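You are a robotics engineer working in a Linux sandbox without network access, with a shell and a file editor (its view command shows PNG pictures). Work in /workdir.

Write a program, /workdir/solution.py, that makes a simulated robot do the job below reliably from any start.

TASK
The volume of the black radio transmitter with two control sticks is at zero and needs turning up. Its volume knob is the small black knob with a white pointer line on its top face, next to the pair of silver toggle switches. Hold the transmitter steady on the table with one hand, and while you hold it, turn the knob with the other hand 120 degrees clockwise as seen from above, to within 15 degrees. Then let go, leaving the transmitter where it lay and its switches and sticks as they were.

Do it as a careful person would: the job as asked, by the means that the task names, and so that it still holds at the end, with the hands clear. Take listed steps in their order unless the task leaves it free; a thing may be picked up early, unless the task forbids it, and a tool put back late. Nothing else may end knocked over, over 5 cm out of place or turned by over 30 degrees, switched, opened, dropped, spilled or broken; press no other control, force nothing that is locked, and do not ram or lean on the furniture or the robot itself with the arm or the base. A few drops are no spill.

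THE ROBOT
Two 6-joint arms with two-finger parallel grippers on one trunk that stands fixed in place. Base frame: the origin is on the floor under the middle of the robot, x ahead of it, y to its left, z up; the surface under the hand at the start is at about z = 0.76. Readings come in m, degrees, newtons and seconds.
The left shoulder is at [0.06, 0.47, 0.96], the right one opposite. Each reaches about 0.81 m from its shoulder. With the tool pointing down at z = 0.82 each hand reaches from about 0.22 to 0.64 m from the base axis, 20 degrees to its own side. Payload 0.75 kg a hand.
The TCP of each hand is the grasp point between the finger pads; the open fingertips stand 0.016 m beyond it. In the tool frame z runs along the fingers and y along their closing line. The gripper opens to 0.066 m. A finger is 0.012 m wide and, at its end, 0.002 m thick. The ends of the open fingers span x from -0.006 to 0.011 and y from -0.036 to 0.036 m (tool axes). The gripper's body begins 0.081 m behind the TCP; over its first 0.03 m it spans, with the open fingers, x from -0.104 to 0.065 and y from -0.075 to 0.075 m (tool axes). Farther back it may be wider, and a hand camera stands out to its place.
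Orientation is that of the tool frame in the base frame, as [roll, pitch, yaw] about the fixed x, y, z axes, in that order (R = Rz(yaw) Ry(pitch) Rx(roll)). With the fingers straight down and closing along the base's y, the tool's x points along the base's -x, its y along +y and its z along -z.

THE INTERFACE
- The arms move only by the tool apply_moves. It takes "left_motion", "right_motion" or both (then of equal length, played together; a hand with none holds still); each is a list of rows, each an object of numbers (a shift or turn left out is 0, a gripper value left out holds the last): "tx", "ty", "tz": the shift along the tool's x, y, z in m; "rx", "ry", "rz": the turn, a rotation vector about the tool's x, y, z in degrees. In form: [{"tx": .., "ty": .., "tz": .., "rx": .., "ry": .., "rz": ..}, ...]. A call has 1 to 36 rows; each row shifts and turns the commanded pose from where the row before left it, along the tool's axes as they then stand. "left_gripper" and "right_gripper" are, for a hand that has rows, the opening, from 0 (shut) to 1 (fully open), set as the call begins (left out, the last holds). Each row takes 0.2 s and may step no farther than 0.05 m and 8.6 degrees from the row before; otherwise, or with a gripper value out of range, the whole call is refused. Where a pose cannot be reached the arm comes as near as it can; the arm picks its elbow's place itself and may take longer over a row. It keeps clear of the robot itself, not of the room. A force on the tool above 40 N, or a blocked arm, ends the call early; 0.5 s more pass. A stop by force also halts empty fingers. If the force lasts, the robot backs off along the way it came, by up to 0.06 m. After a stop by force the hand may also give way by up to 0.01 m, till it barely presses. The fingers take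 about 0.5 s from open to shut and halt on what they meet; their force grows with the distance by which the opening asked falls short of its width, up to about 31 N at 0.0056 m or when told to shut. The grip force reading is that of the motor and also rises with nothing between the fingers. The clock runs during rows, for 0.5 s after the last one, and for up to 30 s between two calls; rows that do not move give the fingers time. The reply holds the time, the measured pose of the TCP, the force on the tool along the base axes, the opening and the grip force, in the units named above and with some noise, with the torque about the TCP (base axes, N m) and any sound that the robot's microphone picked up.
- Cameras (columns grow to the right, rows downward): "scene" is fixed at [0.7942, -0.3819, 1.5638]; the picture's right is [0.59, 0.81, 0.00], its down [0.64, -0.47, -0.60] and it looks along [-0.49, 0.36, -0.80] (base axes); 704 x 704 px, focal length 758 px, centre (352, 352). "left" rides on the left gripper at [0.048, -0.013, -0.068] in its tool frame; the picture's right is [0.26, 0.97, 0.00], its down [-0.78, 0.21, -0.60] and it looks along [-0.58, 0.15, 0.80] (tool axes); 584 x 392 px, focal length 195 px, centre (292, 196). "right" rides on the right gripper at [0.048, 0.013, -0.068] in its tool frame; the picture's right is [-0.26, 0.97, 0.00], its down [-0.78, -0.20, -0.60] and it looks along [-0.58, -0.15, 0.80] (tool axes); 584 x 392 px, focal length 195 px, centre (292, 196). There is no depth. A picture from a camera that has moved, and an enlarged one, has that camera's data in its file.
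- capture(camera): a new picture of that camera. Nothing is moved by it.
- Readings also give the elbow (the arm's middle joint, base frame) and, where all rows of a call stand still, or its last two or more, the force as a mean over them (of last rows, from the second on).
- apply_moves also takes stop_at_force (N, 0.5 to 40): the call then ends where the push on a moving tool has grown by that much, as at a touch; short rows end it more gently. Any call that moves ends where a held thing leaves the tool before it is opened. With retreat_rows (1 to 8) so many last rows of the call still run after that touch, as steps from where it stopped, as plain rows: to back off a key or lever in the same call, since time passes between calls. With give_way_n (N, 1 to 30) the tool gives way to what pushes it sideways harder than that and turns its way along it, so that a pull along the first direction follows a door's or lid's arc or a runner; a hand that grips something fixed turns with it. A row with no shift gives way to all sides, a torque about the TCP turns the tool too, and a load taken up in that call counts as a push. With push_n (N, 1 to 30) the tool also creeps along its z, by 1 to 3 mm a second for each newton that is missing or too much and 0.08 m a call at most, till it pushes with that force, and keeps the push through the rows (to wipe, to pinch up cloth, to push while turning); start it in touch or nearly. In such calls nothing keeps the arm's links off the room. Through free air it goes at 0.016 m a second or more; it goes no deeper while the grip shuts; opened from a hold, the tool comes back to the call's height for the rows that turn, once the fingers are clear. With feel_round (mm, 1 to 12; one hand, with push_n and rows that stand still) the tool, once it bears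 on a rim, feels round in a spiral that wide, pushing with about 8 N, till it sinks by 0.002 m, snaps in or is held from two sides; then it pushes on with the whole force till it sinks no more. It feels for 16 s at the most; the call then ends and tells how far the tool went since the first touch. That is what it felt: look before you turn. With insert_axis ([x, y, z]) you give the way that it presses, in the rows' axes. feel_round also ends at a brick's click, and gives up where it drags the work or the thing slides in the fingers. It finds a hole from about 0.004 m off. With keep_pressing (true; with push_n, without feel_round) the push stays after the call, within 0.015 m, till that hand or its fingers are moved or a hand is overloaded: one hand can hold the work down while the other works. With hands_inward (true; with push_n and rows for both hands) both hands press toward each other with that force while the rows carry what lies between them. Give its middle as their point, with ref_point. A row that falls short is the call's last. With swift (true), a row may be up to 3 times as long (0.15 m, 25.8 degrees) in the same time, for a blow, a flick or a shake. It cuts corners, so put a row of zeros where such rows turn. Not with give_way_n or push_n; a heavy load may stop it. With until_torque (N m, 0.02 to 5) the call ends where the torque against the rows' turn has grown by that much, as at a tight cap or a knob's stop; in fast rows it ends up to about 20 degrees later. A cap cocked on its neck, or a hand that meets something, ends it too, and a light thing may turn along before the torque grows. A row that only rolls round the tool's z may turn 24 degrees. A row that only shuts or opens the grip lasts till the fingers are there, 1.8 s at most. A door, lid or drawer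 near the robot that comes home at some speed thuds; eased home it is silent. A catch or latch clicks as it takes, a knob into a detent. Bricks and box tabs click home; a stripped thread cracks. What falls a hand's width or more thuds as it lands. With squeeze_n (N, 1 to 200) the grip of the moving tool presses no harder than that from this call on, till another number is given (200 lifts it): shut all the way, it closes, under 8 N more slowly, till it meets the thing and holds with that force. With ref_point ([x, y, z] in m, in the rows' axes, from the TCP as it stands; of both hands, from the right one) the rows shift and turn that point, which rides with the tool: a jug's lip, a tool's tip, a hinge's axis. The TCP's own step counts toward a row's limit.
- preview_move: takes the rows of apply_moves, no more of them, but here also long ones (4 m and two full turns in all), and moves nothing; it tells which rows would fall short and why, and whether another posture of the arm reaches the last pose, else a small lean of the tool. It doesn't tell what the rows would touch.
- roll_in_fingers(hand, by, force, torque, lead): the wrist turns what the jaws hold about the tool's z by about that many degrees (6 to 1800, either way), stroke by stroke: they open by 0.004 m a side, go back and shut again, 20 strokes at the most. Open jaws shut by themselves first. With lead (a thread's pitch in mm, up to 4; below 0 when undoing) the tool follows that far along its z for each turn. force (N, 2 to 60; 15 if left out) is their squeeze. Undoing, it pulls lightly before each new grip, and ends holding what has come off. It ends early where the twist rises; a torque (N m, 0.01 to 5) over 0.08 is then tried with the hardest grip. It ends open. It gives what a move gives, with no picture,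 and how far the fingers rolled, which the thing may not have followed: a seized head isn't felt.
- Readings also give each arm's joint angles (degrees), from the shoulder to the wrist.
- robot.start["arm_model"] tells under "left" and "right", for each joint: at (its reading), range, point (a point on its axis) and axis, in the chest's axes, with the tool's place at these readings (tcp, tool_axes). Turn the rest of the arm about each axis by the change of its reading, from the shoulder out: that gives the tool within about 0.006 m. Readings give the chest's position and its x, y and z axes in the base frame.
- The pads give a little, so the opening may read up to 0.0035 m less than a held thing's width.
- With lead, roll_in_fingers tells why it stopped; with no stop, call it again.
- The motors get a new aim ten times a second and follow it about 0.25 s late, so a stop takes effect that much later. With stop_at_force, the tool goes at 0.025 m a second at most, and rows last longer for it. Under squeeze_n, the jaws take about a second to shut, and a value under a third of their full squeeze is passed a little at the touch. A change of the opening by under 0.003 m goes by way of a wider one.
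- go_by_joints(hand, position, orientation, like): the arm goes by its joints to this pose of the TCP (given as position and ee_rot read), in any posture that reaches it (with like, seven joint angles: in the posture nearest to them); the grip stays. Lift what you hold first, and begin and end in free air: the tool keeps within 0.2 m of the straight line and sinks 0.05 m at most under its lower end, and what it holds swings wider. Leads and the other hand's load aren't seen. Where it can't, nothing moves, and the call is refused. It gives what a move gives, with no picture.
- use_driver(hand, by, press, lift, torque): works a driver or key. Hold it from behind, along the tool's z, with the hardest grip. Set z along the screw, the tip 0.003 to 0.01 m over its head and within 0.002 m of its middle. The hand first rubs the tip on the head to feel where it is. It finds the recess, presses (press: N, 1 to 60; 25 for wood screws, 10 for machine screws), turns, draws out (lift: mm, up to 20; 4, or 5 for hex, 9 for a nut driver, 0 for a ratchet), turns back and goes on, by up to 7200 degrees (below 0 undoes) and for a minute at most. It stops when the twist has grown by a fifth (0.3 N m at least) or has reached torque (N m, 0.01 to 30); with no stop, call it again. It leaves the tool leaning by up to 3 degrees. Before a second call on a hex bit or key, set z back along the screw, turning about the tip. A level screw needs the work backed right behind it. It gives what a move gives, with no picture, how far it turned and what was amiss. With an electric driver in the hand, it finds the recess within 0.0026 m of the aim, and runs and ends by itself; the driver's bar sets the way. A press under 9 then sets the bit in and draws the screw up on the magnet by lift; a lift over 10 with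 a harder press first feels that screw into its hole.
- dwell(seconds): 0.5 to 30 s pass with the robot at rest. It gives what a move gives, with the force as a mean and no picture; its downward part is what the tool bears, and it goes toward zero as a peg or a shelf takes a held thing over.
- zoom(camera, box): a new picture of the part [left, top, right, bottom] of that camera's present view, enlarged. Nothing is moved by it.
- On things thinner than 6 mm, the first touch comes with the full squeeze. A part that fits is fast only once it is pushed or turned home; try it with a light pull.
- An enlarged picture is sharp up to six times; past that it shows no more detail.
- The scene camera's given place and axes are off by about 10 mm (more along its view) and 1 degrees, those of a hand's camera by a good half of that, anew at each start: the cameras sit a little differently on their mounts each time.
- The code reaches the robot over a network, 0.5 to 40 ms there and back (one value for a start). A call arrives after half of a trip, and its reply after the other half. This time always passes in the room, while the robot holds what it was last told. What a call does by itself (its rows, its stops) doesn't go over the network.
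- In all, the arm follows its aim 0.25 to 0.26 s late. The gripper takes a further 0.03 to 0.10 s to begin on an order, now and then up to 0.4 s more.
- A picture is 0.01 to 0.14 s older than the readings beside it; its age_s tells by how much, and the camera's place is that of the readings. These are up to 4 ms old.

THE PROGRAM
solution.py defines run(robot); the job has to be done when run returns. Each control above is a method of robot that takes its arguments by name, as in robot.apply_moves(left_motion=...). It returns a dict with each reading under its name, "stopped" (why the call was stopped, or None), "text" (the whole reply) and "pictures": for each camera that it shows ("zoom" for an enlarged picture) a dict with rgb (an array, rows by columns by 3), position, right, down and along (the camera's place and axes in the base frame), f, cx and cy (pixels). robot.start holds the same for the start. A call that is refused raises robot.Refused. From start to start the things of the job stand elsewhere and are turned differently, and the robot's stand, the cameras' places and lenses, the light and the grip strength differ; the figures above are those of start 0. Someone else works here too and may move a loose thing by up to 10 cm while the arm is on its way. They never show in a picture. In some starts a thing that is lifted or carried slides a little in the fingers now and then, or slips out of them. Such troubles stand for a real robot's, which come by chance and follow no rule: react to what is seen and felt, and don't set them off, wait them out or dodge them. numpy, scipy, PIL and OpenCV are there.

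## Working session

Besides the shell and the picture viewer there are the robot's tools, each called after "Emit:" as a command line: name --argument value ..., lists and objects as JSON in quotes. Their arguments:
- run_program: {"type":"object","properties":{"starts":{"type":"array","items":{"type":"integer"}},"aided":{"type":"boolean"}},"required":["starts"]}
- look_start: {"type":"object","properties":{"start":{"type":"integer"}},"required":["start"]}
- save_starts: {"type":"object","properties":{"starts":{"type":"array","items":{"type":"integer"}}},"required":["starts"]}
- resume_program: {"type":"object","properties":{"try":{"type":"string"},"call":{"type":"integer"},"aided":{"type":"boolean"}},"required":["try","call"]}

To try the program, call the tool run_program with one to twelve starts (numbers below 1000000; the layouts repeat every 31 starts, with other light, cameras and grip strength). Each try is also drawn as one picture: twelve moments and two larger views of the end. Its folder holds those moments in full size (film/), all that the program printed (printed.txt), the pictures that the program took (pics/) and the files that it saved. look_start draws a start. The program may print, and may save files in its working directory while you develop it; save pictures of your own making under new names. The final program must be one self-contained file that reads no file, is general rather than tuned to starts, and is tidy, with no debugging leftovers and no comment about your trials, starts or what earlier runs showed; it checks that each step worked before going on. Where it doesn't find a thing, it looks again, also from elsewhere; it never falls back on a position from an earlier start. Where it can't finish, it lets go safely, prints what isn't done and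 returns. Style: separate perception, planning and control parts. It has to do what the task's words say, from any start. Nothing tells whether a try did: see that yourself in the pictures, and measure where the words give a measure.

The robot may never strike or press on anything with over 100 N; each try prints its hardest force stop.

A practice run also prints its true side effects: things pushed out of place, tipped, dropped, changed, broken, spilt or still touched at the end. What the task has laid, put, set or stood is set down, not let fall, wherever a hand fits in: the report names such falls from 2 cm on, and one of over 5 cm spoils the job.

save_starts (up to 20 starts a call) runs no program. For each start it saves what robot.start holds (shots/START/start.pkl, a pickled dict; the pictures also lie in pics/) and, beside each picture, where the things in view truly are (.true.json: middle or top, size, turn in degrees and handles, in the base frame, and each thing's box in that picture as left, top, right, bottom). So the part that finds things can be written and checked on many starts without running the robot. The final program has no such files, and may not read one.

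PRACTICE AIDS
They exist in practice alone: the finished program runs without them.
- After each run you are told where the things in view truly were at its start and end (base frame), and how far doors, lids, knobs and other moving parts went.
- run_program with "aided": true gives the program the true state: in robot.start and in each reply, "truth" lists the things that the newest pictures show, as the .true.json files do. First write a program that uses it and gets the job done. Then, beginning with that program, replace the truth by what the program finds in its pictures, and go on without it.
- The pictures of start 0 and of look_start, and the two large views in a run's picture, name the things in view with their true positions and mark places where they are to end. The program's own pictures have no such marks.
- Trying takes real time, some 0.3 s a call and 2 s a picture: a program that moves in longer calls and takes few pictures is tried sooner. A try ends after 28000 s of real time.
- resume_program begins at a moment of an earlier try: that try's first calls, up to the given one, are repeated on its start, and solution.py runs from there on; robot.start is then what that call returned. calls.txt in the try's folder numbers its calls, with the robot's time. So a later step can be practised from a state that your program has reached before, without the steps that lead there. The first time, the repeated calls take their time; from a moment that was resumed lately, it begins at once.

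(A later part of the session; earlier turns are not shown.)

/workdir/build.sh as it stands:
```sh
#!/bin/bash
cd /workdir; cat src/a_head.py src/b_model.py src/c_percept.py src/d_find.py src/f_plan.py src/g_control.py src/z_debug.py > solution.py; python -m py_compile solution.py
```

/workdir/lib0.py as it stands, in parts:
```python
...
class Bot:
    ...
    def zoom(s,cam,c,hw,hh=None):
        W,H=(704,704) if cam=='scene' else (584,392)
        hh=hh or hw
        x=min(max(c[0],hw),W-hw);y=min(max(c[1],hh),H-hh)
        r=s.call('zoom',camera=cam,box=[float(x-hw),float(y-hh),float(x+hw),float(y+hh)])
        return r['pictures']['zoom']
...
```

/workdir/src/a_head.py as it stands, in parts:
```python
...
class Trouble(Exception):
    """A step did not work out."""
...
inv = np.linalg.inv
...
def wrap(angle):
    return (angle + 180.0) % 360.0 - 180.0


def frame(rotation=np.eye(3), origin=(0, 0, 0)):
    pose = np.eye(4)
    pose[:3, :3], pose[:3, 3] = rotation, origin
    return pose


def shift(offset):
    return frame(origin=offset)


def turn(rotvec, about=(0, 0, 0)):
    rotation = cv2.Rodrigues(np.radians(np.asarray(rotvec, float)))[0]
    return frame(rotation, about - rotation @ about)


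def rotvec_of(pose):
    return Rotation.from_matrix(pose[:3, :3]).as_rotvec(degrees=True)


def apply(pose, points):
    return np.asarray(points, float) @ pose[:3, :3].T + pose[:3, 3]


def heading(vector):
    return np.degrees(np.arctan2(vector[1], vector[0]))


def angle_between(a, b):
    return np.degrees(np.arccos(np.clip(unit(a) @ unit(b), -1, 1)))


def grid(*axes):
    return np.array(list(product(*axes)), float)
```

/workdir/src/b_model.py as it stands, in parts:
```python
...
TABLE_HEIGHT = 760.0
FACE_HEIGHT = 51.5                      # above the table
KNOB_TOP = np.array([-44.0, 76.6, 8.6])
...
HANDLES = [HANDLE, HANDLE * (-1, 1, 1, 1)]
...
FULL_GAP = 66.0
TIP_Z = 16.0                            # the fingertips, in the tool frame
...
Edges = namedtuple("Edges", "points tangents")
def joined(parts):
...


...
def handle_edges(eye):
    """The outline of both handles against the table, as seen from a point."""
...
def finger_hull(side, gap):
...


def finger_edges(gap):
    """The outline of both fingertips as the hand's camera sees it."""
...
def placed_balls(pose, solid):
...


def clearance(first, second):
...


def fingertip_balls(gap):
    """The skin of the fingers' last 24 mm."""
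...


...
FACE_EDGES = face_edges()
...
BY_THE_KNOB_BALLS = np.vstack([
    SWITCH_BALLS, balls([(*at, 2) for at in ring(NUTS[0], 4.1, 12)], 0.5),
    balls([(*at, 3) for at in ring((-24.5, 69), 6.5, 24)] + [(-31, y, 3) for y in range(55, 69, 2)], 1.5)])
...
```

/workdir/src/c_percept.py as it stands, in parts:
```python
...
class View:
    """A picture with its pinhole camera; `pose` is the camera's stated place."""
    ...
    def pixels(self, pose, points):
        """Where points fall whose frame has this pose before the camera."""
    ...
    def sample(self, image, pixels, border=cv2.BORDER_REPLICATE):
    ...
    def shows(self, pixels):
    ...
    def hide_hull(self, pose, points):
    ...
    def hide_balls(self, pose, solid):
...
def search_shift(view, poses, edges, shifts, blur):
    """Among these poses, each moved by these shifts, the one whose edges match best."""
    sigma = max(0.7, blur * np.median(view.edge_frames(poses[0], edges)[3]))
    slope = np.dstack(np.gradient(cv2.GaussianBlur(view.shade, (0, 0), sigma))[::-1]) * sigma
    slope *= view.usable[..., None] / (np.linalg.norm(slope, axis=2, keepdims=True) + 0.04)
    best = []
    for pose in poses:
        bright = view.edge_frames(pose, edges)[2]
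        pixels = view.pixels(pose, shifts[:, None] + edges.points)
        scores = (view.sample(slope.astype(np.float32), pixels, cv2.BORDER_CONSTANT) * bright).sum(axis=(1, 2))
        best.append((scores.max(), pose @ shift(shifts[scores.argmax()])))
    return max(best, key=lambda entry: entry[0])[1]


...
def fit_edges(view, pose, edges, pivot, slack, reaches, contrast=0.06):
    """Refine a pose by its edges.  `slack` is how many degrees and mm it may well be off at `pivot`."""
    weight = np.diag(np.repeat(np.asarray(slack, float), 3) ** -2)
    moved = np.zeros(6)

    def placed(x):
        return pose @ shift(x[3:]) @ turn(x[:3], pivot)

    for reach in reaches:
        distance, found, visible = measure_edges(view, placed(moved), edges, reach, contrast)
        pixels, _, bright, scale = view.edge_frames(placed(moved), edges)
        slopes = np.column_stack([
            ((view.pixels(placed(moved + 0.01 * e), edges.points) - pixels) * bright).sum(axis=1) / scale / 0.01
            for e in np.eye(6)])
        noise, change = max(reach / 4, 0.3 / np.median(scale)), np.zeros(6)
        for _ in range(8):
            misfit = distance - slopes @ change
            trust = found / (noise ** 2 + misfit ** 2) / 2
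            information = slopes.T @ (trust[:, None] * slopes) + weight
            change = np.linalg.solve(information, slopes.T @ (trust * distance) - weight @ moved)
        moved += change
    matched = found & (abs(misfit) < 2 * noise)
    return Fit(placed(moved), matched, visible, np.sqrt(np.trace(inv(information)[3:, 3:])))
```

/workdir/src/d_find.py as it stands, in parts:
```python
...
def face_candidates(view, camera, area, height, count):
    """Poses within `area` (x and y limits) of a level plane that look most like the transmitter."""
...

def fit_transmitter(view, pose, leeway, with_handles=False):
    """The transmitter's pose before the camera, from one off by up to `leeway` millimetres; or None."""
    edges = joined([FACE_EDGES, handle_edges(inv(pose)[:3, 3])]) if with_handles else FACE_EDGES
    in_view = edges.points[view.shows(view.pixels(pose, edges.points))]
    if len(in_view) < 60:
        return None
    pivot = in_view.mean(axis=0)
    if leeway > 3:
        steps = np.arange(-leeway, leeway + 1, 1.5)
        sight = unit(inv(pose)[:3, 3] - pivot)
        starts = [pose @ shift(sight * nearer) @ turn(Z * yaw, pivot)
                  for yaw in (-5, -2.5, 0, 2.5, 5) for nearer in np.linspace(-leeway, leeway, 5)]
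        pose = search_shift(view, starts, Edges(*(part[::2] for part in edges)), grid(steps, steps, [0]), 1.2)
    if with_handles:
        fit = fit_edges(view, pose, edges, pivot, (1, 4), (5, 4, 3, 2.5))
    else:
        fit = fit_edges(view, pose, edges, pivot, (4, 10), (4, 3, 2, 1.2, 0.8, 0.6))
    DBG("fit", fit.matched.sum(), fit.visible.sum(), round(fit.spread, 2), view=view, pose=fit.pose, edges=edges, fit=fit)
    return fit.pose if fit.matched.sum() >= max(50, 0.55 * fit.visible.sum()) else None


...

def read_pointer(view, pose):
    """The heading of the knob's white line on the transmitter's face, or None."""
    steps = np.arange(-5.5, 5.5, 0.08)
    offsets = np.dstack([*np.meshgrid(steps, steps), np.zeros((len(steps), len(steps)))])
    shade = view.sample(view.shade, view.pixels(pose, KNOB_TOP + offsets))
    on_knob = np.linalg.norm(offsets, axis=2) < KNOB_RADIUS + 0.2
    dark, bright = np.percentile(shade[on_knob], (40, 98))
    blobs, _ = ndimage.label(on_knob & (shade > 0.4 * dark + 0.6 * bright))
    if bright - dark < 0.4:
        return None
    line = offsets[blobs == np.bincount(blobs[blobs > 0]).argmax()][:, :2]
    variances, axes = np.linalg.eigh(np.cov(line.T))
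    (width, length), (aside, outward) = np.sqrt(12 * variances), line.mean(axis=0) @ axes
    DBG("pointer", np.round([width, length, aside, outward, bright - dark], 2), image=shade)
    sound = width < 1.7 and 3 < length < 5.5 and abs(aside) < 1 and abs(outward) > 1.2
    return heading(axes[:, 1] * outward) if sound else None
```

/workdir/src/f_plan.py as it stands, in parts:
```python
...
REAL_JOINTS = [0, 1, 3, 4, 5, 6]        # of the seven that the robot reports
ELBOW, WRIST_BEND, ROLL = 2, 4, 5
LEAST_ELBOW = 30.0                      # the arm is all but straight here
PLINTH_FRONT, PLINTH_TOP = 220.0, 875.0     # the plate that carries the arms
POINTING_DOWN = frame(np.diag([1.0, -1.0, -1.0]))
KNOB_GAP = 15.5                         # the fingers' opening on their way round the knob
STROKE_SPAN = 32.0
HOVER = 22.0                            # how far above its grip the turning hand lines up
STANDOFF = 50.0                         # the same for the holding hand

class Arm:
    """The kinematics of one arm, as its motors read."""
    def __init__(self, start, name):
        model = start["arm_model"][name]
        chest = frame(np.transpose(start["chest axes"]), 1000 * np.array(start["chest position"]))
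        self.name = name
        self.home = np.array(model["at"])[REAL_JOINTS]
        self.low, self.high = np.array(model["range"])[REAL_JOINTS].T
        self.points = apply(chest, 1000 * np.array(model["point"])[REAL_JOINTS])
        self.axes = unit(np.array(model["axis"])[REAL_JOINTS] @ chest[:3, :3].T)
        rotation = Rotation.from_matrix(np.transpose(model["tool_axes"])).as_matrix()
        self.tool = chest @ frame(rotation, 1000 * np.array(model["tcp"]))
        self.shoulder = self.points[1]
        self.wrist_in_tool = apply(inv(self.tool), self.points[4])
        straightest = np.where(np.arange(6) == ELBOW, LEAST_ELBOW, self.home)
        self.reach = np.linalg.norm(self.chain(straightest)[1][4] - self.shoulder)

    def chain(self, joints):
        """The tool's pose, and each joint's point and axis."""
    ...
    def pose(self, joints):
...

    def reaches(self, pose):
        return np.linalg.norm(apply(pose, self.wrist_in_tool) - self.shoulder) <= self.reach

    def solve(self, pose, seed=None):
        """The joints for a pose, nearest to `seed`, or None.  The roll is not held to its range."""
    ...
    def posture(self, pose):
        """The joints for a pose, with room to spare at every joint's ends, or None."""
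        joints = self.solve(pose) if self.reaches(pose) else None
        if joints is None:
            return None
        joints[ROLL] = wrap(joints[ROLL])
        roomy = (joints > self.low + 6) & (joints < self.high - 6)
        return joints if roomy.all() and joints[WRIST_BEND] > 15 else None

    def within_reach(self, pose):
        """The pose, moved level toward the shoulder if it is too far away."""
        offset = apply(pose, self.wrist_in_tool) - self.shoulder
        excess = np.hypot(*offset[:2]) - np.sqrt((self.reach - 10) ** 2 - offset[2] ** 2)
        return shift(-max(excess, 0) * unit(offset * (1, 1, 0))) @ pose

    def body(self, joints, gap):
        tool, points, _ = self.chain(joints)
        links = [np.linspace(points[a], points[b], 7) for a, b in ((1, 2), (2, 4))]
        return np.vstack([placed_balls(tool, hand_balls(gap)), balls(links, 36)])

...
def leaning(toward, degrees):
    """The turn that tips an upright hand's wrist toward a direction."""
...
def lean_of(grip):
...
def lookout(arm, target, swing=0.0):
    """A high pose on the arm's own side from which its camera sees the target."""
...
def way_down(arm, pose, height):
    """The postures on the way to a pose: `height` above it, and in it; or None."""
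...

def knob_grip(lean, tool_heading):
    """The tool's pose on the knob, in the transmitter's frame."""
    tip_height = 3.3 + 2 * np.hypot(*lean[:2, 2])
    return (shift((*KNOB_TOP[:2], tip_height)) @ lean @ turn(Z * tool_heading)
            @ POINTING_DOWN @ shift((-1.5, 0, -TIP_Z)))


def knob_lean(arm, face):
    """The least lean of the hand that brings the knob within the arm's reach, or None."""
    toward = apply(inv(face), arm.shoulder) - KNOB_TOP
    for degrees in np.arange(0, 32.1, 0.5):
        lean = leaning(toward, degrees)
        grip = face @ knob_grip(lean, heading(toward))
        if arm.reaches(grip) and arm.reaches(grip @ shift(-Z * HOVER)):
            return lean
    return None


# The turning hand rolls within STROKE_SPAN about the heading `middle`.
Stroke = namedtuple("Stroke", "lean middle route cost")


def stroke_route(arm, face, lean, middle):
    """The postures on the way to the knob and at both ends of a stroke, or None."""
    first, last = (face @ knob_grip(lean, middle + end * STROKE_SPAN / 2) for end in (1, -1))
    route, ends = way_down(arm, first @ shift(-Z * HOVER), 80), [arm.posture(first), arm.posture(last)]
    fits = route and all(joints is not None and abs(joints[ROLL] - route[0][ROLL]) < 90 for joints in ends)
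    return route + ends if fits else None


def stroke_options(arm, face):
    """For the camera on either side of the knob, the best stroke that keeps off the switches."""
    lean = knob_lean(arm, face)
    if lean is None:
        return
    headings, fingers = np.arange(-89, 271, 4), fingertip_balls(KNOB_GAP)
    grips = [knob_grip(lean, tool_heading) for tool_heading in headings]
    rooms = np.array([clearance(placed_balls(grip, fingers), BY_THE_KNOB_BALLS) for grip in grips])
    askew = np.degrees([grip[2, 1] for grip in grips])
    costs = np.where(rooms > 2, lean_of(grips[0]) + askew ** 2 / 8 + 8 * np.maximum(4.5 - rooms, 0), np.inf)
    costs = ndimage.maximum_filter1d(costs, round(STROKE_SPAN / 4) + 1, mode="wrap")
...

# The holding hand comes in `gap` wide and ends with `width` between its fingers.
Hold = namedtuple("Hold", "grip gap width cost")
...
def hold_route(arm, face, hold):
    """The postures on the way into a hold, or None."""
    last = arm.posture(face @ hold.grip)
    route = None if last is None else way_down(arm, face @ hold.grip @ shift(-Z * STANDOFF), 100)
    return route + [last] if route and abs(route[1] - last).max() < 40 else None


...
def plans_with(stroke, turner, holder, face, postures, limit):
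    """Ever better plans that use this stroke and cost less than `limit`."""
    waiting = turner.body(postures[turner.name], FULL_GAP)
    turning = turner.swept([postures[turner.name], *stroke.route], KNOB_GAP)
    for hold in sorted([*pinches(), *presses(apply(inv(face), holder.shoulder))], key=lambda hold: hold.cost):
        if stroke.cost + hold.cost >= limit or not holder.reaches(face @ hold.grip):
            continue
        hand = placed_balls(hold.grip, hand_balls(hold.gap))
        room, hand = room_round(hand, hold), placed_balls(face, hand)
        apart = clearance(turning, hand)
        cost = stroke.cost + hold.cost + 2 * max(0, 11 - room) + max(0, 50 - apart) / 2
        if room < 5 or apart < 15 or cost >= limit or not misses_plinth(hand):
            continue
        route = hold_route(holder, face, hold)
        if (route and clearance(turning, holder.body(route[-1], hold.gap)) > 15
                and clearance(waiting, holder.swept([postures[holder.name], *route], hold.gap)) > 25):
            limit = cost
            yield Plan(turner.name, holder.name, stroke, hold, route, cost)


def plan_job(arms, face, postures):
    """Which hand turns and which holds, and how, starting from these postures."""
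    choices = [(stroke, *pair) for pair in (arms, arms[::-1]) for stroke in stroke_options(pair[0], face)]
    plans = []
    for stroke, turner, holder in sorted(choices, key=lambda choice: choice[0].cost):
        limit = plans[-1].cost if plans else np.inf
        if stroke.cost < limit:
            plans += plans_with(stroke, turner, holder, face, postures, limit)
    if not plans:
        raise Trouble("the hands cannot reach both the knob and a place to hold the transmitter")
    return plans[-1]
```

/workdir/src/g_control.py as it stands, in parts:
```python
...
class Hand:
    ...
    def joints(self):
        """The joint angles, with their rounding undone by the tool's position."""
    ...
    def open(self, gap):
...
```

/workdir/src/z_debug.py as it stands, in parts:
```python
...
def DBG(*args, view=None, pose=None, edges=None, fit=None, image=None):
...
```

```bash
cd /workdir && cat t_plan.py dev.py | head -60; python - <<'EOF'
s=open('/workdir/src/f_plan.py').read()
s=s.replace('''LEAST_ELBOW = 30.0                      # the arm is all but straight here
''','''LEAST_BEND, EASY_BEND = 34.0, 58.0      # of the elbow: the straighter it is, the more the hand jitters
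''')
s=s.replace('''STANDOFF = 50.0                         # the same for the holding hand''','''STANDOFF = 70.0                         # the same for the holding hand''')
s=s.replace('''        straightest = np.where(np.arange(6) == ELBOW, LEAST_ELBOW, self.home)
        self.reach = np.linalg.norm(self.chain(straightest)[1][4] - self.shoulder)
''','''        self.bends = np.arange(120.0, 15.0, -5.0)
        bent = [np.where(np.arange(6) == ELBOW, bend, self.home) for bend in self.bends]
        self.spans = np.array([np.linalg.norm(self.chain(joints)[1][4] - self.shoulder) for joints in bent])
''')
s=s.replace('''    def reaches(self, pose):
        return np.linalg.norm(apply(pose, self.wrist_in_tool) - self.shoulder) <= self.reach
''','''    def bend(self, pose):
        """Roughly how far the elbow is bent with the tool in this pose."""
        return np.interp(np.linalg.norm(apply(pose, self.wrist_in_tool) - self.shoulder), self.spans, self.bends)

    def strain(self, pose):
        """What it costs to work in this pose."""
        bend = self.bend(pose)
        return max(EASY_BEND - bend, 0) ** 2 / 20 if bend >= LEAST_BEND else np.inf
''')
s=s.replace("self.solve(pose) if self.reaches(pose) else None","self.solve(pose) if self.bend(pose) >= LEAST_BEND - 3 else None")
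s=s.replace('''np.sqrt((self.reach - 10) ** 2 - offset[2] ** 2)''','''np.sqrt(self.spans[self.bends <= 45][0] ** 2 - offset[2] ** 2)''')
a=s.index('def knob_grip'); b=s.index('# The holding hand comes in')
s=s[:a]+'''def knob_grip(lean, tool_heading):
    """The tool's pose on the knob, in the transmitter's frame."""
    tip_height = 2.8 + 2 * np.hypot(*lean[:2, 2])
    return (shift((*KNOB_TOP[:2], tip_height)) @ lean @ turn(Z * tool_heading)
            @ POINTING_DOWN @ shift((-1.5, 0, -TIP_Z)))


# The turning hand rolls within STROKE_SPAN about its `grip`.
Stroke = namedtuple("Stroke", "grip route cost")


def stroke_route(arm, face, grip):
    """The postures on the way to the knob and at both ends of a stroke, or None."""
    first, last = (face @ grip @ turn(Z * end * STROKE_SPAN / 2) for end in (-1, 1))
    route, ends = way_down(arm, face @ grip @ shift(-Z * HOVER), 80), [arm.posture(first), arm.posture(last)]
    fits = route and all(joints is not None and abs(joints[ROLL] - route[0][ROLL]) < 90 for joints in ends)
    return route + ends if fits else None


def knob_leans(arm, face):
    """Leans of the hand that bring the knob within the arm's reach, each with its cost, the cheapest first."""
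    toward = apply(inv(face), arm.shoulder) - KNOB_TOP
    leans = [(np.eye(4), 0.0)] + [(leaning(apply(turn(Z * swerve), toward), degrees), degrees ** 2 / 25)
                                  for degrees in range(4, 41, 4) for swerve in (0, -25, 25, -50, 50)]
    costed = [(lean, cost + arm.strain(face @ knob_grip(lean, heading(toward)))) for lean, cost in leans]
    return sorted(costed, key=lambda entry: entry[1])


def stroke_options(arm, face, headings, surcharge):
    """Ever better strokes about one of these headings that keep off the switches."""
    fingers, limit = fingertip_balls(KNOB_GAP), np.inf
    for lean, lean_cost in knob_leans(arm, face):
        if lean_cost >= limit:
            break
        grips = [knob_grip(lean, tool_heading) for tool_heading in headings]
        rooms = np.array([clearance(placed_balls(grip, fingers), BY_THE_KNOB_BALLS) for grip in grips])
        askew = np.degrees([grip[2, 1] for grip in grips])
        costs = np.where(rooms > 2, lean_cost + askew ** 2 / 8 + 8 * np.maximum(4.5 - rooms, 0), np.inf)
        span = round(STROKE_SPAN / (headings[1] - headings[0])) + 1
        costs = ndimage.maximum_filter1d(costs, span, mode="constant", cval=np.inf)
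        for at in np.argsort(costs):
            route = stroke_route(arm, face, grips[at]) if costs[at] < limit else None
            if route:
                limit = costs[at]
                yield Stroke(grips[at], route, limit + surcharge)


def best_strokes(arm, face):
    """The best stroke for the camera on either side of the knob; from the switches' side it sees less."""
    for middle, surcharge in ((-17, 0), (163, 6)):
        yield from list(stroke_options(arm, face, middle + np.arange(-56, 41, 4), surcharge))[-1:]


'''+s[b:]
s=s.replace('''        if stroke.cost + hold.cost >= limit or not holder.reaches(face @ hold.grip):
            continue
''','''        cost = stroke.cost + hold.cost + holder.strain(face @ hold.grip) / 3
        if cost >= limit:
            continue
''').replace("cost = stroke.cost + hold.cost + 2 * max(0, 11 - room) + max(0, 50 - apart) / 2","cost += 2 * max(0, 11 - room) + max(0, 50 - apart) / 2")
s=s.replace("for stroke in stroke_options(pair[0], face)]","for stroke in best_strokes(pair[0], face)]")
s=s.replace("way_down(arm, face @ hold.grip @ shift(-Z * STANDOFF), 100)","way_down(arm, face @ hold.grip @ shift(-Z * STANDOFF), 80)")
open('/workdir/src/f_plan.py','w').write(s)
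EOF
```

```text
from dev import *
import time,sys
exec(''.join(open(f'src/{f}.py').read() for f in('a_head','b_model','f_plan')))
for i in map(int,sys.argv[1:]):
    s=pickle.load(open(f'shots/{i}/start.pkl','rb')); arms=[Arm(s,h) for h in('left','right')]
    P=POSES[i%31]; TX=frame(Rz(P[2]),[P[0]*1000,P[1]*1000,811.5]); t=time.time()
    post={a.name:a.posture(lookout(a,TX[:3,3])) for a in arms}
    try: p=plan_job(arms,TX,post)
    except Trouble as e: print(i,e); continue
    a=arms[p.turner=='right']; b=arms[p.turner!='right']; g=p.hold.grip
    room=clearance(a.swept([post[a.name],*p.stroke.route],KNOB_GAP),b.body(p.hold_route[-1],p.hold.gap))
    print(i,round(P[2]),p.turner,'lean',round(lean_of(knob_grip(p.stroke.lean,0))),p.stroke.middle,round(p.stroke.cost),'| hold',g[:3,3].round(),'lean',round(lean_of(g)),'az',round(heading(-g[:3,2])),'xh',round(heading(g[:3,0])),'w',p.hold.width,'cost',round(p.hold.cost),p.hold_route[-1].round(),'room',round(room),round(time.time()-t,1),flush=True)
import json, numpy as np, cv2, glob, pickle, os
from scipy.spatial.transform import Rotation as Ro
np.set_printoptions(precision=2,suppress=True,linewidth=170)
POSES=np.load('/workdir/poses.npy')
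def Rz(a): return Ro.from_euler('z',a,degrees=True).as_matrix()
def load(f):
    p=json.load(open(f[:-4]+'.json')); p={k:np.array(v) if isinstance(v,list) else v for k,v in p.items()}
    p['rgb']=cv2.imread(f)[...,::-1].copy(); p['file']=f
    return p
def cam_of(p,start):
    """R,t: transmitter mm -> camera mm (face at z=0 <-> 0.812)"""
    x,y,a=POSES[start%31]
    C=np.array([p['right'],p['down'],p['along']]); u,_,v=np.linalg.svd(C); C=u@v
    return C@Rz(a), C@(np.array([x,y,0.812])-p['position'])*1000
def pr(p,R,t,X):
    Y=np.asarray(X,float)@R.T+t
    return Y[...,:2]/Y[...,2:]*p['f']+[p['cx']-.5,p['cy']-.5]
def rect(p,R,t,x0,x1,y0,y1,s,z=0,gam=0.6,grid=10):
    xs=x0+(np.arange(int((x1-x0)*s)))/s; ys=y1-(np.arange(int((y1-y0)*s)))/s
    X,Y=np.meshgrid(xs,ys); uv=pr(p,R,t,np.dstack([X,Y,X*0+z])).astype(np.float32)
    im=cv2.remap(p['rgb'],uv[...,0],uv[...,1],cv2.INTER_CUBIC)
    im=(255*(im/255.)**gam).astype(np.uint8)
    if grid:
        for x in range(int(np.ceil(x0/grid))*grid,int(x1),grid):
            for y in range(int(np.ceil(y0/grid))*grid,int(y1),grid):
                cv2.drawMarker(im,(int(round((x-x0)*s)),int(round((y1-y)*s))),(0,255,0),0,5)
            cv2.putText(im,str(x),(int((x-x0)*s)-10,12),0,0.4,(255,0,0),1)
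        for y in range(int(np.ceil(y0/grid))*grid,int(y1),grid):
            cv2.putText(im,str(y),(0,int((y1-y)*s)+4),0,0.4,(255,0,0),1)
    return im
def wr(f,im): cv2.imwrite(f,np.ascontiguousarray(im[...,::-1]))
```

```bash
cd /workdir && python - <<'EOF'
s=open('t_plan.py').read()
a=s.index("    print(i,round(P[2])")
s=s[:a]+'''    k=p.stroke.grip
    print(i,round(P[2]),p.turner[0],'lean',round(lean_of(k)),'ask',round(np.degrees(k[2,1])),'hd',round(heading(k[:3,0])),'elb',round(p.stroke.route[-1][2]),'c',round(p.stroke.cost),'| hold',g[:3,3].round(),'lean',round(lean_of(g)),'w',p.hold.width,'c',round(p.cost-p.stroke.cost),'elb',round(p.hold_route[-1][2]),'room',round(room),round(time.time()-t),flush=True)
'''
open('t_plan.py','w').write(s)
EOF
export OMP_NUM_THREADS=1; (python t_plan.py $(seq 0 15) > p1.txt 2>&1 &) ; python t_plan.py $(seq 16 30) > p2.txt 2>&1; sleep 8; cat p1.txt p2.txt | sed 's/  */ /g'
```

```text
0 70 r lean 12 ask 6 hd -44 elb 57 c 28 | hold [ 84. -23. 5.] lean 45 w 0.0 c 46 elb 52 room 54 5
1 -164 l lean 4 ask 1 hd -17 elb 90 c 1 | hold [84. 58. 14.] lean 45 w 0.0 c 66 elb 79 room 15 4
2 115 r lean 0 ask 0 hd -17 elb 66 c 1 | hold [ 88. -63. -25.] lean 0 w 29.0 c 0 elb 89 room 62 5
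3 39 l lean 0 ask 0 hd -17 elb 64 c 1 | hold [-89. -67. -28.] lean 30 w 29.0 c 8 elb 79 room 59 2
4 61 l lean 4 ask 4 hd -17 elb 57 c 3 | hold [-88. -63. -25.] lean 0 w 29.0 c 7 elb 50 room 39 3
5 28 l lean 0 ask 0 hd -17 elb 65 c 1 | hold [-89. -67. -28.] lean 30 w 29.0 c 8 elb 108 room 59 3
6 80 l lean 20 ask -7 hd -178 elb 45 c 50 | hold [-90. -52. -23.] lean 20 w 31.0 c 24 elb 41 room 48 6
7 158 r lean 4 ask 2 hd -17 elb 59 c 2 | hold [ 88. -63. -25.] lean 0 w 29.0 c 0 elb 82 room 58 2
8 58 l lean 0 ask 0 hd -17 elb 69 c 1 | hold [-89. -57. -25.] lean 31 w 31.0 c 14 elb 50 room 49 3
9 148 l lean 4 ask 0 hd -17 elb 68 c 1 | hold [84. 61. 12.] lean 55 w 0.0 c 69 elb 59 room 22 4
10 123 r lean 8 ask 8 hd -17 elb 51 c 14 | hold [ 88. -63. -25.] lean 0 w 29.0 c 3 elb 45 room 69 5
11 124 r lean 0 ask 0 hd -17 elb 74 c 1 | hold [ 88. -63. -25.] lean 0 w 29.0 c 0 elb 66 room 62 3
12 99 r lean 0 ask 0 hd -17 elb 69 c 1 | hold [ 88. -63. -25.] lean 0 w 29.0 c 0 elb 58 room 62 2
13 70 l lean 4 ask 1 hd -17 elb 71 c 1 | hold [-88. -63. -25.] lean 0 w 29.0 c 9 elb 57 room 33 3
14 152 r lean 8 ask 8 hd -17 elb 45 c 20 | hold [ 88. -63. -25.] lean 0 w 29.0 c 0 elb 84 room 69 3
15 73 l lean 0 ask 0 hd -17 elb 106 c 1 | hold [-97. -49. -5.] lean 50 w 0.0 c 47 elb 59 room 49 3
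16 34 l lean 16 ask 11 hd -36 elb 45 c 45 | hold [-88. -54. -23.] lean 14 w 31.0 c 8 elb 57 room 54 2
17 36 l lean 12 ask 11 hd -32 elb 48 c 30 | hold [-88. -63. -25.] lean 0 w 29.0 c 1 elb 95 room 48 6
18 135 r lean 16 ask 10 hd -36 elb 46 c 45 | hold [ 88. -63. -25.] lean 0 w 29.0 c 0 elb 107 room 87 6
19 57 l lean 8 ask 8 hd -21 elb 48 c 16 | hold [-89. -65. -26.] lean 10 w 29.0 c 2 elb 66 room 51 2
20 84 l lean 4 ask 0 hd -17 elb 57 c 1 | hold [-88. -63. -25.] lean 0 w 29.0 c 16 elb 39 room 24 4
21 70 l lean 8 ask 8 hd -13 elb 45 c 21 | hold [-87. -43. -21.] lean 22 w 34.0 c 25 elb 50 room 34 4
22 125 r lean 16 ask 11 hd -40 elb 46 c 44 | hold [ 85. -42. -20.] lean 10 w 34.0 c 8 elb 55 room 70 2
23 148 r lean 0 ask 0 hd -17 elb 81 c 1 | hold [ 88. -63. -25.] lean 0 w 29.0 c 0 elb 67 room 62 1
24 19 l lean 12 ask 11 hd -21 elb 40 c 44 | hold [-88. -63. -25.] lean 0 w 29.0 c 2 elb 50 room 48 2
25 44 l lean 4 ask 4 hd -17 elb 57 c 3 | hold [-89. -66. -27.] lean 20 w 29.0 c 8 elb 47 room 53 3
26 68 l lean 0 ask 0 hd -17 elb 103 c 1 | hold [-97. -50. -5.] lean 50 w 0.0 c 48 elb 50 room 52 2
27 92 r lean 8 ask 7 hd -17 elb 48 c 25 | hold [ 87. -29. 7.] lean 40 w 0.0 c 43 elb 56 room 53 4
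28 22 l lean 0 ask 0 hd -17 elb 74 c 1 | hold [-89. -67. -28.] lean 30 w 29.0 c 8 elb 108 room 59 6
29 134 r lean 4 ask 4 hd -17 elb 58 c 3 | hold [ 88. -63. -25.] lean 0 w 29.0 c 0 elb 84 room 65 2
30 64 l lean 8 ask 8 hd -13 elb 52 c 13 | hold [-88. -63. -25.] lean 0 w 29.0 c 8 elb 40 room 45 4
```

```bash
cd /workdir && python - <<'EOF'
s=open('src/c_percept.py').read()
s=s.replace('''    """Among these poses, each moved by these shifts, the one whose edges match best."""''','''    """These poses, each moved by the shift that suits it, in the order of how well their edges match."""''')
s=s.replace('''    return max(best, key=lambda entry: entry[0])[1]
''','''    return [pose for _, pose in sorted(best, key=lambda entry: -entry[0])]
''')
s=s.replace('''`slack` is how many degrees and mm it may well be off at `pivot`."""
    weight = np.diag(np.repeat(np.asarray(slack, float), 3) ** -2)''','''`slack` is how many degrees and mm it may well be off at `pivot`, by axis."""
    weight = np.diag(np.asarray(slack, float) ** -2)''')
s=s.replace('''    slope *= view.usable[..., None] / (np.linalg.norm(slope, axis=2, keepdims=True) + 0.04)
''','''    slope = np.float32(slope * view.usable[..., None] / (np.linalg.norm(slope, axis=2, keepdims=True) + 0.04))
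''').replace("view.sample(slope.astype(np.float32), pixels","view.sample(slope, pixels")
open('src/c_percept.py','w').write(s)

s=open('src/d_find.py').read()
a=s.index('def fit_transmitter'); b=s.index('def read_pointer')
s=s[:a]+'''def best_fit(view, starts, edges, pivot, slack, reaches):
    """The pose that the best of these starts leads to, if most of the edges in view bear it out."""
    fit = max((fit_edges(view, pose, edges, pivot, slack, reaches) for pose in starts), key=lambda fit: fit.matched.sum())
    DBG("fit", fit.matched.sum(), fit.visible.sum(), round(fit.spread, 2), view=view, pose=fit.pose, edges=edges, fit=fit)
    return fit.pose if fit.matched.sum() >= max(45, 0.6 * fit.visible.sum()) else None


def fit_face(view, pose, leeway, sway=0.0):
    """The transmitter's pose before the camera, from one off by `leeway` mm and tilted by `sway`; or None."""
    in_view = FACE_EDGES.points[view.shows(view.pixels(pose, FACE_EDGES.points))]
    if len(in_view) < 60:
        return None
    pivot, starts = in_view.mean(axis=0), [pose]
    if leeway > 3:
        steps, sight = np.arange(-leeway, leeway + 1, 1.5), inv(pose)[:3, 3] - pivot
        tilts = np.unique(sway * np.array([0 * X, X, -X, Y, -Y]), axis=0)
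        starts = [pose @ shift(sight * nearer) @ turn(tilt + Z * yaw, pivot)
                  for tilt, yaw, nearer in product(tilts, (-6, -3, 0, 3, 6), np.linspace(-0.12, 0.12, 7))]
        sparse = Edges(*(part[::3] for part in FACE_EDGES))
        starts = search_shift(view, starts, sparse, grid(steps, steps, [0]), 1.3)[:4]
    return best_fit(view, starts, FACE_EDGES, pivot, (4, 4, 4, 10, 10, 10), (4, 3, 2, 1.2, 0.8, 0.6))


def fit_outline(view, pose, leeway):
    """The same from close to a handle, where little of the face shows: only a slide on the table is sought."""
    edges, steps = joined([FACE_EDGES, handle_edges(inv(pose)[:3, 3])]), np.arange(-leeway, leeway + 1, 1.5)
    in_view = edges.points[view.shows(view.pixels(pose, edges.points))]
    if len(in_view) < 45:
        return None
    starts = search_shift(view, [pose], edges, grid(steps, steps, [0]), 1.3)
    return best_fit(view, starts, edges, in_view.mean(axis=0), (0.2, 0.2, 1, 4, 4, 0.4), (5, 4, 3))


def fit_fingers(view, pose, gap):
    """The tool's pose before its own camera, from the outline of the fingers; or None."""
    edges, steps = finger_edges(gap), np.arange(-18, 19, 1.5)
    pose = search_shift(view, [pose], edges, grid(steps, steps, steps), 1.0)[0]
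    fit = fit_edges(view, pose, edges, Z * TIP_Z, (0.5, 0.5, 0.5, 5, 5, 5), (3, 2, 1, 0.6), contrast=0.3)
    DBG("fingers", fit.matched.sum(), fit.visible.sum(), round(fit.spread, 2), view=view, pose=fit.pose, edges=edges, fit=fit)
    return fit.pose if fit.matched.reshape(2, -1).mean(axis=1).min() > 0.8 else None


'''+s[b:]
open('src/d_find.py','w').write(s)
EOF
cat > src/g_control.py <<'EOF'
# --------------------------------------------------------------------------
# Control
# --------------------------------------------------------------------------

TURN = 120.0
TURN_TOLERANCE = 4.0
KNOB_SQUEEZE, HANDLE_SQUEEZE = 14.0, 18.0       # newtons
PINCH_BEARING, PRESS_BEARING = 4.0, 14.0        # the holding hand aims this far below where it rests
JOINT_SAG = np.array([0.0, 1.5, 0.45, 0.0, 0.0, 0.0])           # a joint rests this far past its aim,
JOINT_FRICTION = np.array([0.1, 1.2, 0.35, 0.12, 0.2, 0.25])    # give or take this much
JOINT_GRAIN = np.array([0.04, 0.05, 0.08, 0.15, 0.15, 0.4])     # less than this is not worth a move
LEARNING = 0.2
TABLE_AREA = ((200, 750), (-350, 400))
MOST_ROWS = 36


class HeldUp(Trouble):
    """A move ended early."""


def row_between(start, end):
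    step = inv(start) @ end
    return dict(zip(("tx", "ty", "tz", "rx", "ry", "rz"), map(float, np.r_[step[:3, 3] / 1000, rotvec_of(step)])))


class Link:
    """The robot and its newest readings."""

    def __init__(self, robot):
        self.robot, self.start, self.readings = robot, robot.start, robot.start
        self.unsure = {"left", "right"}         # the hands whose commanded pose is not known

    def act(self, control, **arguments):
        try:
            self.readings = getattr(self.robot, control)(**arguments)
        except self.robot.Refused as refusal:
            raise Trouble(f"the robot refused a move ({refusal})") from None
        if self.readings["stopped"] or "out of reach" in self.readings["text"]:
            self.unsure = {"left", "right"}
            DBG("HELD UP", self.readings["text"][:300])
            raise HeldUp(f"a move was held up ({self.readings['stopped'] or 'out of reach'})")

    def view(self, camera):
        return View(self.robot.capture(camera=camera)["pictures"][camera])

    def close_view(self, camera, pixels):
        """The part of a camera's picture round these pixels, enlarged."""
        size = View(self.start["pictures"][camera]).size
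        low, high = (np.clip(end, 0, size) for end in (pixels.min(axis=0), pixels.max(axis=0)))
        half = size / 2 * np.clip(((high - low) / size).max(), 1 / 6, 0.98)
        centre = np.clip((low + high) / 2, half + 1, size - half - 1)
        box = [round(float(edge)) for edge in np.r_[centre - half, centre + half]]
        return View(self.robot.zoom(camera=camera, box=box)["pictures"]["zoom"])


class Hand:
    """Moves one arm and its fingers, making up for the sag and the friction in its joints."""

    def __init__(self, link, name):
        self.link, self.name, self.arm = link, name, Arm(link.start, name)
        self.aim = None
        self.sag, self.friction = JOINT_SAG, JOINT_FRICTION
        self.way_back = []

    def reading(self, key):
        return self.link.readings[f"{self.name}_{key}"]

    @property
    def joints(self):
        """The joint angles, with their rounding undone by the tool's position."""
        rounded = np.array(self.reading("joint angles"))[REAL_JOINTS]
        tool, points, axes = self.arm.chain(rounded)
        slopes = np.radians(np.cross(axes, tool[:3, 3] - points))
        error = 1000 * np.array(self.reading("position")) - tool[:3, 3]
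        return rounded + slopes @ np.linalg.solve(slopes.T @ slopes + 10 * np.eye(3), error)

    @property
    def pose(self):
        return self.arm.pose(self.joints)

    @property
    def gap(self):
        return 1000 * self.reading("finger_gap")

    def send(self, rows, **options):
        for at in range(0, len(rows), MOST_ROWS):
            self.link.act("apply_moves", **{f"{self.name}_motion": rows[at:at + MOST_ROWS]}, **options)

    def aim_anew(self, joints):
        """A move by the robot's own joint control, after which the commanded pose is known."""
        pose = self.arm.pose(joints)
        angles = Rotation.from_matrix(pose[:3, :3]).as_euler("xyz", degrees=True)
        self.link.act("go_by_joints", hand=self.name, position=(pose[:3, 3] / 1000).tolist(),
                      orientation=angles.tolist(), like=np.insert(joints, ELBOW, 0).tolist())
        self.aim = joints
        self.link.unsure.discard(self.name)

    def known_aim(self):
        if self.name in self.link.unsure:
            self.aim_anew(self.joints - self.sag)
        return self.aim

    def aim_through(self, aims):
        poses = [self.arm.pose(joints) for joints in (self.known_aim(), *aims)]
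        self.send([row_between(a, b) for a, b in zip(poses, poses[1:])])
        self.aim = aims[-1]

    def follow(self, path, learn):
        """Go through these postures, one a row.  Each joint's aim leads it by its friction until it is there."""
        start = self.joints
        moving = abs(path[-1] - start) > JOINT_GRAIN
        directions = np.sign(np.diff([start, *path], axis=0)) * moving
        leads = directions * self.friction - self.sag
        self.aim_through([start + leads[0], *(path + leads), path[-1] + leads[-1], path[-1] - self.sag])
        miss = np.clip((self.joints - path[-1]) * moving, -JOINT_FRICTION, JOINT_FRICTION)
        DBG(self.name, "moved", path[-1] - start, "miss", self.joints - path[-1], "sag", self.sag[1:3], "fr", self.friction[1:3],
            "err", self.pose[:3, 3] - self.arm.pose(path[-1])[:3, 3], "F", self.reading("force"), "t", self.link.readings["time"])
        if learn:
            self.sag = self.sag + LEARNING * miss
            self.friction = np.maximum(self.friction - LEARNING * directions[-1] * miss, 0.3 * JOINT_FRICTION)

    def pursue(self, path_from_here, learn):
        """Follow a path.  Friction alone can set off the robot's force stop, so it is taken up again once."""
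        try:
            self.follow(path_from_here(), learn)
        except HeldUp:
            self.follow(path_from_here(), learn=False)

    def travel(self, joints):
        """A long move through free air."""
        self.pursue(lambda: self.arm.sweep(self.joints, joints), learn=True)

    def glide(self, pose, learn=True):
        """A short straight move."""
        self.pursue(lambda: self.arm.line(self.joints, pose), learn)

    def settle(self, pose, level, upright):
        """Glide to a pose, to within these distances along the table and above it."""
        for _ in range(5):
            self.glide(pose)
            error = self.pose[:3, 3] - pose[:3, 3]
            if np.hypot(*error[:2]) < level and abs(error[2]) < upright:
                break

    def roll(self, degrees):
        """Turn the hand about its own axis, clockwise as seen from its wrist."""
        _, _, axes = self.arm.chain(self.joints)
        change = np.eye(6)[ROLL] * degrees * np.sign(axes[ROLL] @ self.pose[:3, 2])
        self.aim_through(self.known_aim() + np.outer(np.linspace(0, 1, int(abs(degrees) / 8.4) + 2)[1:], change))

    def open(self, gap):
        self.send([{}] * 3, **{f"{self.name}_gripper": gap / FULL_GAP})
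        if abs(self.gap - gap) > 1:
            self.send([{}] * 4)
        if abs(self.gap - gap) > 2.5:
            raise Trouble(f"the {self.name} hand's fingers did not go to their opening")

    def shut(self, newtons):
        self.send([{}] * 5, **{f"{self.name}_gripper": 0.0}, squeeze_n=newtons)
        for _ in range(4):
            before = self.gap
            self.send([{}])
            DBG("shut", before, self.gap, self.reading("grasp_force"))
            if abs(self.gap - before) < 0.3:
                break


class Eye:
    """A hand's camera.  It keeps the transmitter's place in the terms of that hand's readings."""

    def __init__(self, hand):
        self.hand, self.link, self.name = hand, hand.link, hand.name
        self.wide = View(self.link.start["pictures"][self.name])
        self.stated_mount = inv(self.wide.pose) @ hand.pose
        self.mount = None               # the tool's true pose before the camera
        self.backdrop = None
        self.droop = np.eye(3)          # the turn from the tool as it reads to the tool as it is
        self.face = None

    def camera(self):
        reading = self.hand.pose
        return frame(self.droop @ reading[:3, :3], reading[:3, 3]) @ inv(self.mount)

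    def reading_at(self, grip):
        """What the motors read when the tool has this pose in the transmitter's frame."""
        tool = self.face @ grip
        return frame(self.droop.T @ tool[:3, :3], tool[:3, 3])

    def calibrate(self):
        """Find the fingers in the picture.  Pictures add up, so that they stand out of any dark backdrop."""
        spread = finger_edges(FULL_GAP).points[:, None] + grid(*[(-8, 8)] * 3)
        view = self.link.close_view(self.name, self.wide.pixels(self.stated_mount, spread.reshape(-1, 3)))
        view.shade = self.backdrop = view.shade if self.backdrop is None else np.maximum(view.shade, self.backdrop)
        self.mount = fit_fingers(view, self.stated_mount, self.hand.gap)

    def masked(self, view, others):
        for side in (-1, 1):
            view.hide_hull(self.mount, finger_hull(side, self.hand.gap))
        view.hide_balls(inv(self.camera()), others)
        return view

    def look(self, others, fit, about, leeway, **how):
        """Look for the transmitter near its last place.  Gives the view and its pose before the camera, or None."""
        expected = inv(self.camera()) @ self.face
        spread = about[:, None] + grid(*[(-leeway, leeway)] * 2, [0])
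        view = self.masked(self.link.close_view(self.name, self.wide.pixels(expected, spread.reshape(-1, 3))), others)
        seen = fit(view, expected, leeway, **how)
        if seen is None:
            return None
        normal = (self.hand.pose @ inv(self.mount) @ seen)[:3, 2]
        self.droop = leaning(-normal, angle_between(normal, Z))[:3, :3]
        before, self.face = self.face, self.camera() @ seen
        DBG(self.name, "face", self.face[:3, 3], round(heading(self.face[:3, 0]), 1), "change", self.face[:3, 3] - before[:3, 3],
            "droop", rotvec_of(self.droop), "tool", (inv(seen) @ self.mount)[:3, 3])
        return view, seen

    def search(self, others, area):
        """Look for the transmitter anywhere in an area of the table."""
        view = self.masked(self.link.view(self.name), others)
        for self.face in face_candidates(view, self.camera(), area, TABLE_HEIGHT + FACE_HEIGHT, count=2):
            if self.look(others, fit_face, FACE_EDGES.points, leeway=12, sway=4):
                return True
        return False


def spot_from_scene(link):
    """Roughly where the scene camera sees the transmitter, or None."""
    view = link.view("scene")
    for candidate in face_candidates(view, view.pose, TABLE_AREA, TABLE_HEIGHT + FACE_HEIGHT, count=3):
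        if fit_face(view, inv(view.pose) @ candidate, leeway=9) is not None:
            return candidate[:3, 3]
    return None


class Job:
    """The steps of the job, in their order."""

    def __init__(self, robot):
        self.link = Link(robot)
        self.hands = {name: Hand(self.link, name) for name in ("left", "right")}
        self.eyes = {name: Eye(hand) for name, hand in self.hands.items()}
        self.plan = None
        self.zero = None                # the pointer's heading before any turn
        self.turned = 0.0

    def other_arm(self, name):
        other = self.hands["left" if name == "right" else "right"]
        return other.arm.body(other.joints, round(other.gap))

    def survey(self):
        """Bring both hands to their lookouts and find the transmitter with each one's camera."""
        for eye in self.eyes.values():
            if eye.mount is None:
                eye.hand.open(FULL_GAP)
                eye.calibrate()
        spot = spot_from_scene(self.link)
        area = TABLE_AREA if spot is None else [(at - 140, at + 140) for at in spot[:2]]
        target = np.array([450, 50, TABLE_HEIGHT + FACE_HEIGHT]) if spot is None else spot
        for hand in sorted(self.hands.values(), key=lambda hand: abs(hand.pose[1, 3] - target[1])):
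            self.go_to_lookout(hand, target, 0)
        for name, eye in self.eyes.items():
            for swing in (0, 35, -35, 70):
                if swing:
                    self.go_to_lookout(eye.hand, target, swing)
                if eye.mount is None:
                    eye.calibrate()
                if eye.mount is not None and eye.search(self.other_arm(name), area):
                    break
                area = TABLE_AREA if eye.mount is not None else area
            else:
                raise Trouble(f"the {name} hand's camera does not find the transmitter")

    @staticmethod
    def go_to_lookout(hand, target, swing):
        joints = hand.arm.posture(lookout(hand.arm, target, swing))
        if joints is None:
            raise Trouble(f"the {hand.name} hand cannot reach its lookout")
        hand.aim_anew(joints)

    def make_plan(self):
        face = self.eyes["left"].face.copy()
        face[:3, 3] = np.mean([eye.face[:3, 3] for eye in self.eyes.values()], axis=0)
        postures = {name: hand.joints for name, hand in self.hands.items()}
        self.plan = plan_job([hand.arm for hand in self.hands.values()], face, postures)
        DBG("PLAN", self.plan.turner, "lean", lean_of(self.plan.stroke.grip), heading(self.plan.stroke.grip[:3, 0]), self.plan.stroke.route[-1],
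            "hold", self.plan.hold.grip[:3, 3], lean_of(self.plan.hold.grip), self.plan.hold.width, self.plan.hold_route[-1])

    def look(self, name, fits, about, leeway):
        for fit in fits:
            sighting = self.eyes[name].look(self.other_arm(name), fit, about, leeway)
            if sighting:
                return sighting
        raise Trouble(f"the {name} hand's camera does not see the transmitter where it was")

    def take_hold(self):
        """Bring the holding hand down on the transmitter, looking on the way whether it still lies there."""
        name, hold = self.plan.holder, self.plan.hold
        hand, eye = self.hands[name], self.eyes[name]
        whole = np.vstack([FACE_EDGES.points, *(handle[:, :3] for handle in HANDLES)])
        hand.open(max(hold.gap, KNOB_GAP))
        hand.way_back.append(hand.joints)
        hand.travel(self.plan.hold_route[0])
        self.look(name, (fit_face, fit_outline), whole, leeway=21)
        hand.way_back.append(hand.joints)
        for back in (STANDOFF, STANDOFF / 2):
            hand.glide(eye.reading_at(hold.grip @ shift(-Z * back)))
            self.look(name, (fit_outline,), whole, leeway=9)
        if hold.width:
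            hand.settle(eye.reading_at(hold.grip), level=2, upright=3)
            hand.shut(HANDLE_SQUEEZE)
        else:
            hand.open(0)
            hand.settle(eye.reading_at(shift(Z * 6) @ hold.grip), level=2, upright=3)
        self.bear_down()

    def bear_down(self):
        """Lower the holding hand's aim until it rests on the transmitter."""
        hand = self.hands[self.plan.holder]
        for _ in range(4):
            hand.glide(shift(-Z * (PINCH_BEARING if self.plan.hold.width else PRESS_BEARING)) @ hand.pose, learn=False)
            if self.is_held():
                return
        raise Trouble("the holding hand does not come to rest on the transmitter")

    def is_held(self):
        hand, hold = self.hands[self.plan.holder], self.plan.hold
        above_aim = hand.pose[2, 3] - hand.arm.pose(hand.aim + hand.sag)[2, 3]
        DBG("held?", above_aim, hand.gap, hand.reading("force"), (inv(self.eyes[hand.name].reading_at(hold.grip)) @ hand.pose)[:3, 3])
        if abs(hand.gap - hold.width) > 9:
            raise Trouble("the handle is not between the fingers")
        return hold.width > 0 or above_aim > 0.6 * PRESS_BEARING

    def look_at_knob(self):
        """The fingertips' place in the transmitter's frame, or None if the pointer cannot be read."""
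        name = self.plan.turner
        view, seen = self.look(name, (fit_face, partial(fit_face, sway=0)), KNOB_TOP + grid((-28, 60), (-45, 12), [-8]), leeway=4)
        pointer = read_pointer(view, seen)
        if pointer is None:
            return None
        self.zero = pointer if self.zero is None else self.zero
        self.turned = wrap(self.zero - pointer - TURN) + TURN
        DBG("POINTER", pointer, self.turned)
        return apply(inv(seen) @ self.eyes[name].mount, Z * TIP_Z)

    def line_up(self, grip, level, upright):
        """Steer the turning hand by its camera until it is within these distances of a pose."""
        hand, eye = self.hands[self.plan.turner], self.eyes[self.plan.turner]
        for _ in range(6):
            tips = self.look_at_knob()
            error = np.full(3, np.inf) if tips is None else tips - apply(grip, Z * TIP_Z)
            DBG("line up", error)
            if np.hypot(*error[:2]) < level and abs(error[2]) < upright:
                return
            hand.settle(eye.reading_at(grip), 0.7 * level, 0.7 * upright)
        raise Trouble("the turning hand does not line up with the knob")

    def reach_knob(self):
        hand, eye, stroke = self.hands[self.plan.turner], self.eyes[self.plan.turner], self.plan.stroke
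        hand.open(KNOB_GAP)
        hand.way_back.append(hand.joints)
        hand.travel(stroke.route[0])
        self.look(hand.name, (fit_face,), FACE_EDGES.points, leeway=27)
        hand.way_back.append(hand.joints)
        for back, level, upright in ((HOVER, 3, 5), (10, 1.5, 3.5), (0, 1.3, 2.2)):
            hand.glide(eye.reading_at(stroke.grip @ shift(-Z * back)))
            self.line_up(stroke.grip @ shift(-Z * back), level, upright)

    def turn_knob(self):
        hand, eye, stroke = self.hands[self.plan.turner], self.eyes[self.plan.turner], self.plan.stroke
        for _ in range(10):
            left_over = TURN - self.turned
            if abs(left_over) < TURN_TOLERANCE:
                return
            roll = np.clip(left_over / np.ceil(abs(left_over) / STROKE_SPAN - 0.1), -STROKE_SPAN, STROKE_SPAN)
            first = stroke.grip @ turn(-Z * roll / 2)
            hand.roll(rotvec_of(inv(hand.pose) @ eye.reading_at(first))[2])
            self.line_up(first, level=1.4, upright=2.5)
            if not self.is_held():
                self.bear_down()
            hand.shut(KNOB_SQUEEZE)
            if not 5 < hand.gap < 13:
                raise Trouble("the knob is not between the fingers")
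            hand.roll(roll)
            hand.open(KNOB_GAP)
            self.look_at_knob()
        raise Trouble("the knob does not follow the fingers")

    def withdraw(self, name, gap, distance):
        """Open a hand, draw it straight back and take it out the way it came."""
        hand = self.hands[name]
        if len(hand.way_back) > 1:
            hand.glide(hand.pose, learn=False)
            hand.open(gap)
            hand.glide(hand.pose @ shift(-Z * distance), learn=False)
        while hand.way_back:
            hand.travel(hand.way_back.pop())

    def let_go(self):
        if self.plan:
            self.withdraw(self.plan.turner, KNOB_GAP, HOVER)
            self.withdraw(self.plan.holder, self.plan.hold.gap, 50)


def run(robot):
    job = Job(robot)
    for _ in range(2):
        try:
            job.survey()
            job.make_plan()
            job.take_hold()
            job.reach_knob()
            job.turn_knob()
            job.let_go()
            break
        except Trouble as trouble:
            print("TROUBLE", trouble)
            DBG("TROUBLE", trouble)
            job.let_go()
    print(f"turned {job.turned:.1f}")


EOF
python - <<'EOF'
s=open('/workdir/src/g_control.py').read()
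s=s.replace("(fit_face, partial(fit_face, sway=0))","(fit_face,)").replace("[-8]), leeway=4)","[-8]), leeway=4.5)")
open('/workdir/src/g_control.py','w').write(s)
s=open('/workdir/src/f_plan.py').read()
s=s.replace('''    def body(self, joints, gap):''','''    def sweep(self, start, end):
        """Postures, one a row, that turn all joints evenly."""
        poses = [self.pose(joints) for joints in np.linspace(start, end, 11)]
        steps = [inv(a) @ b for a, b in zip(poses, poses[1:])]
        rows = 10 * max(max(np.linalg.norm(step[:3, 3]) / 25, np.linalg.norm(rotvec_of(step)) / 6) for step in steps)
        return np.linspace(start, end, int(rows) + 2)[1:]

    def line(self, start, pose):
        """Postures, one a row, that take the tool slowly and straight to a pose."""
        origin, path = self.pose(start), [start]
        step = inv(origin) @ pose
        rows = 1 + int(max(np.linalg.norm(step[:3, 3]) / 8, np.linalg.norm(rotvec_of(step)) / 5))
        for part in np.linspace(0, 1, rows + 1)[1:]:
            path.append(self.solve(origin @ shift(part * step[:3, 3]) @ turn(part * rotvec_of(step)), path[-1]))
            if path[-1] is None:
                raise Trouble(f"the {self.name} hand cannot reach far enough")
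        return np.array(path[1:])

    def body(self, joints, gap):''')
open('/workdir/src/f_plan.py','w').write(s)
EOF
./build.sh
```

```text
(no output)
```

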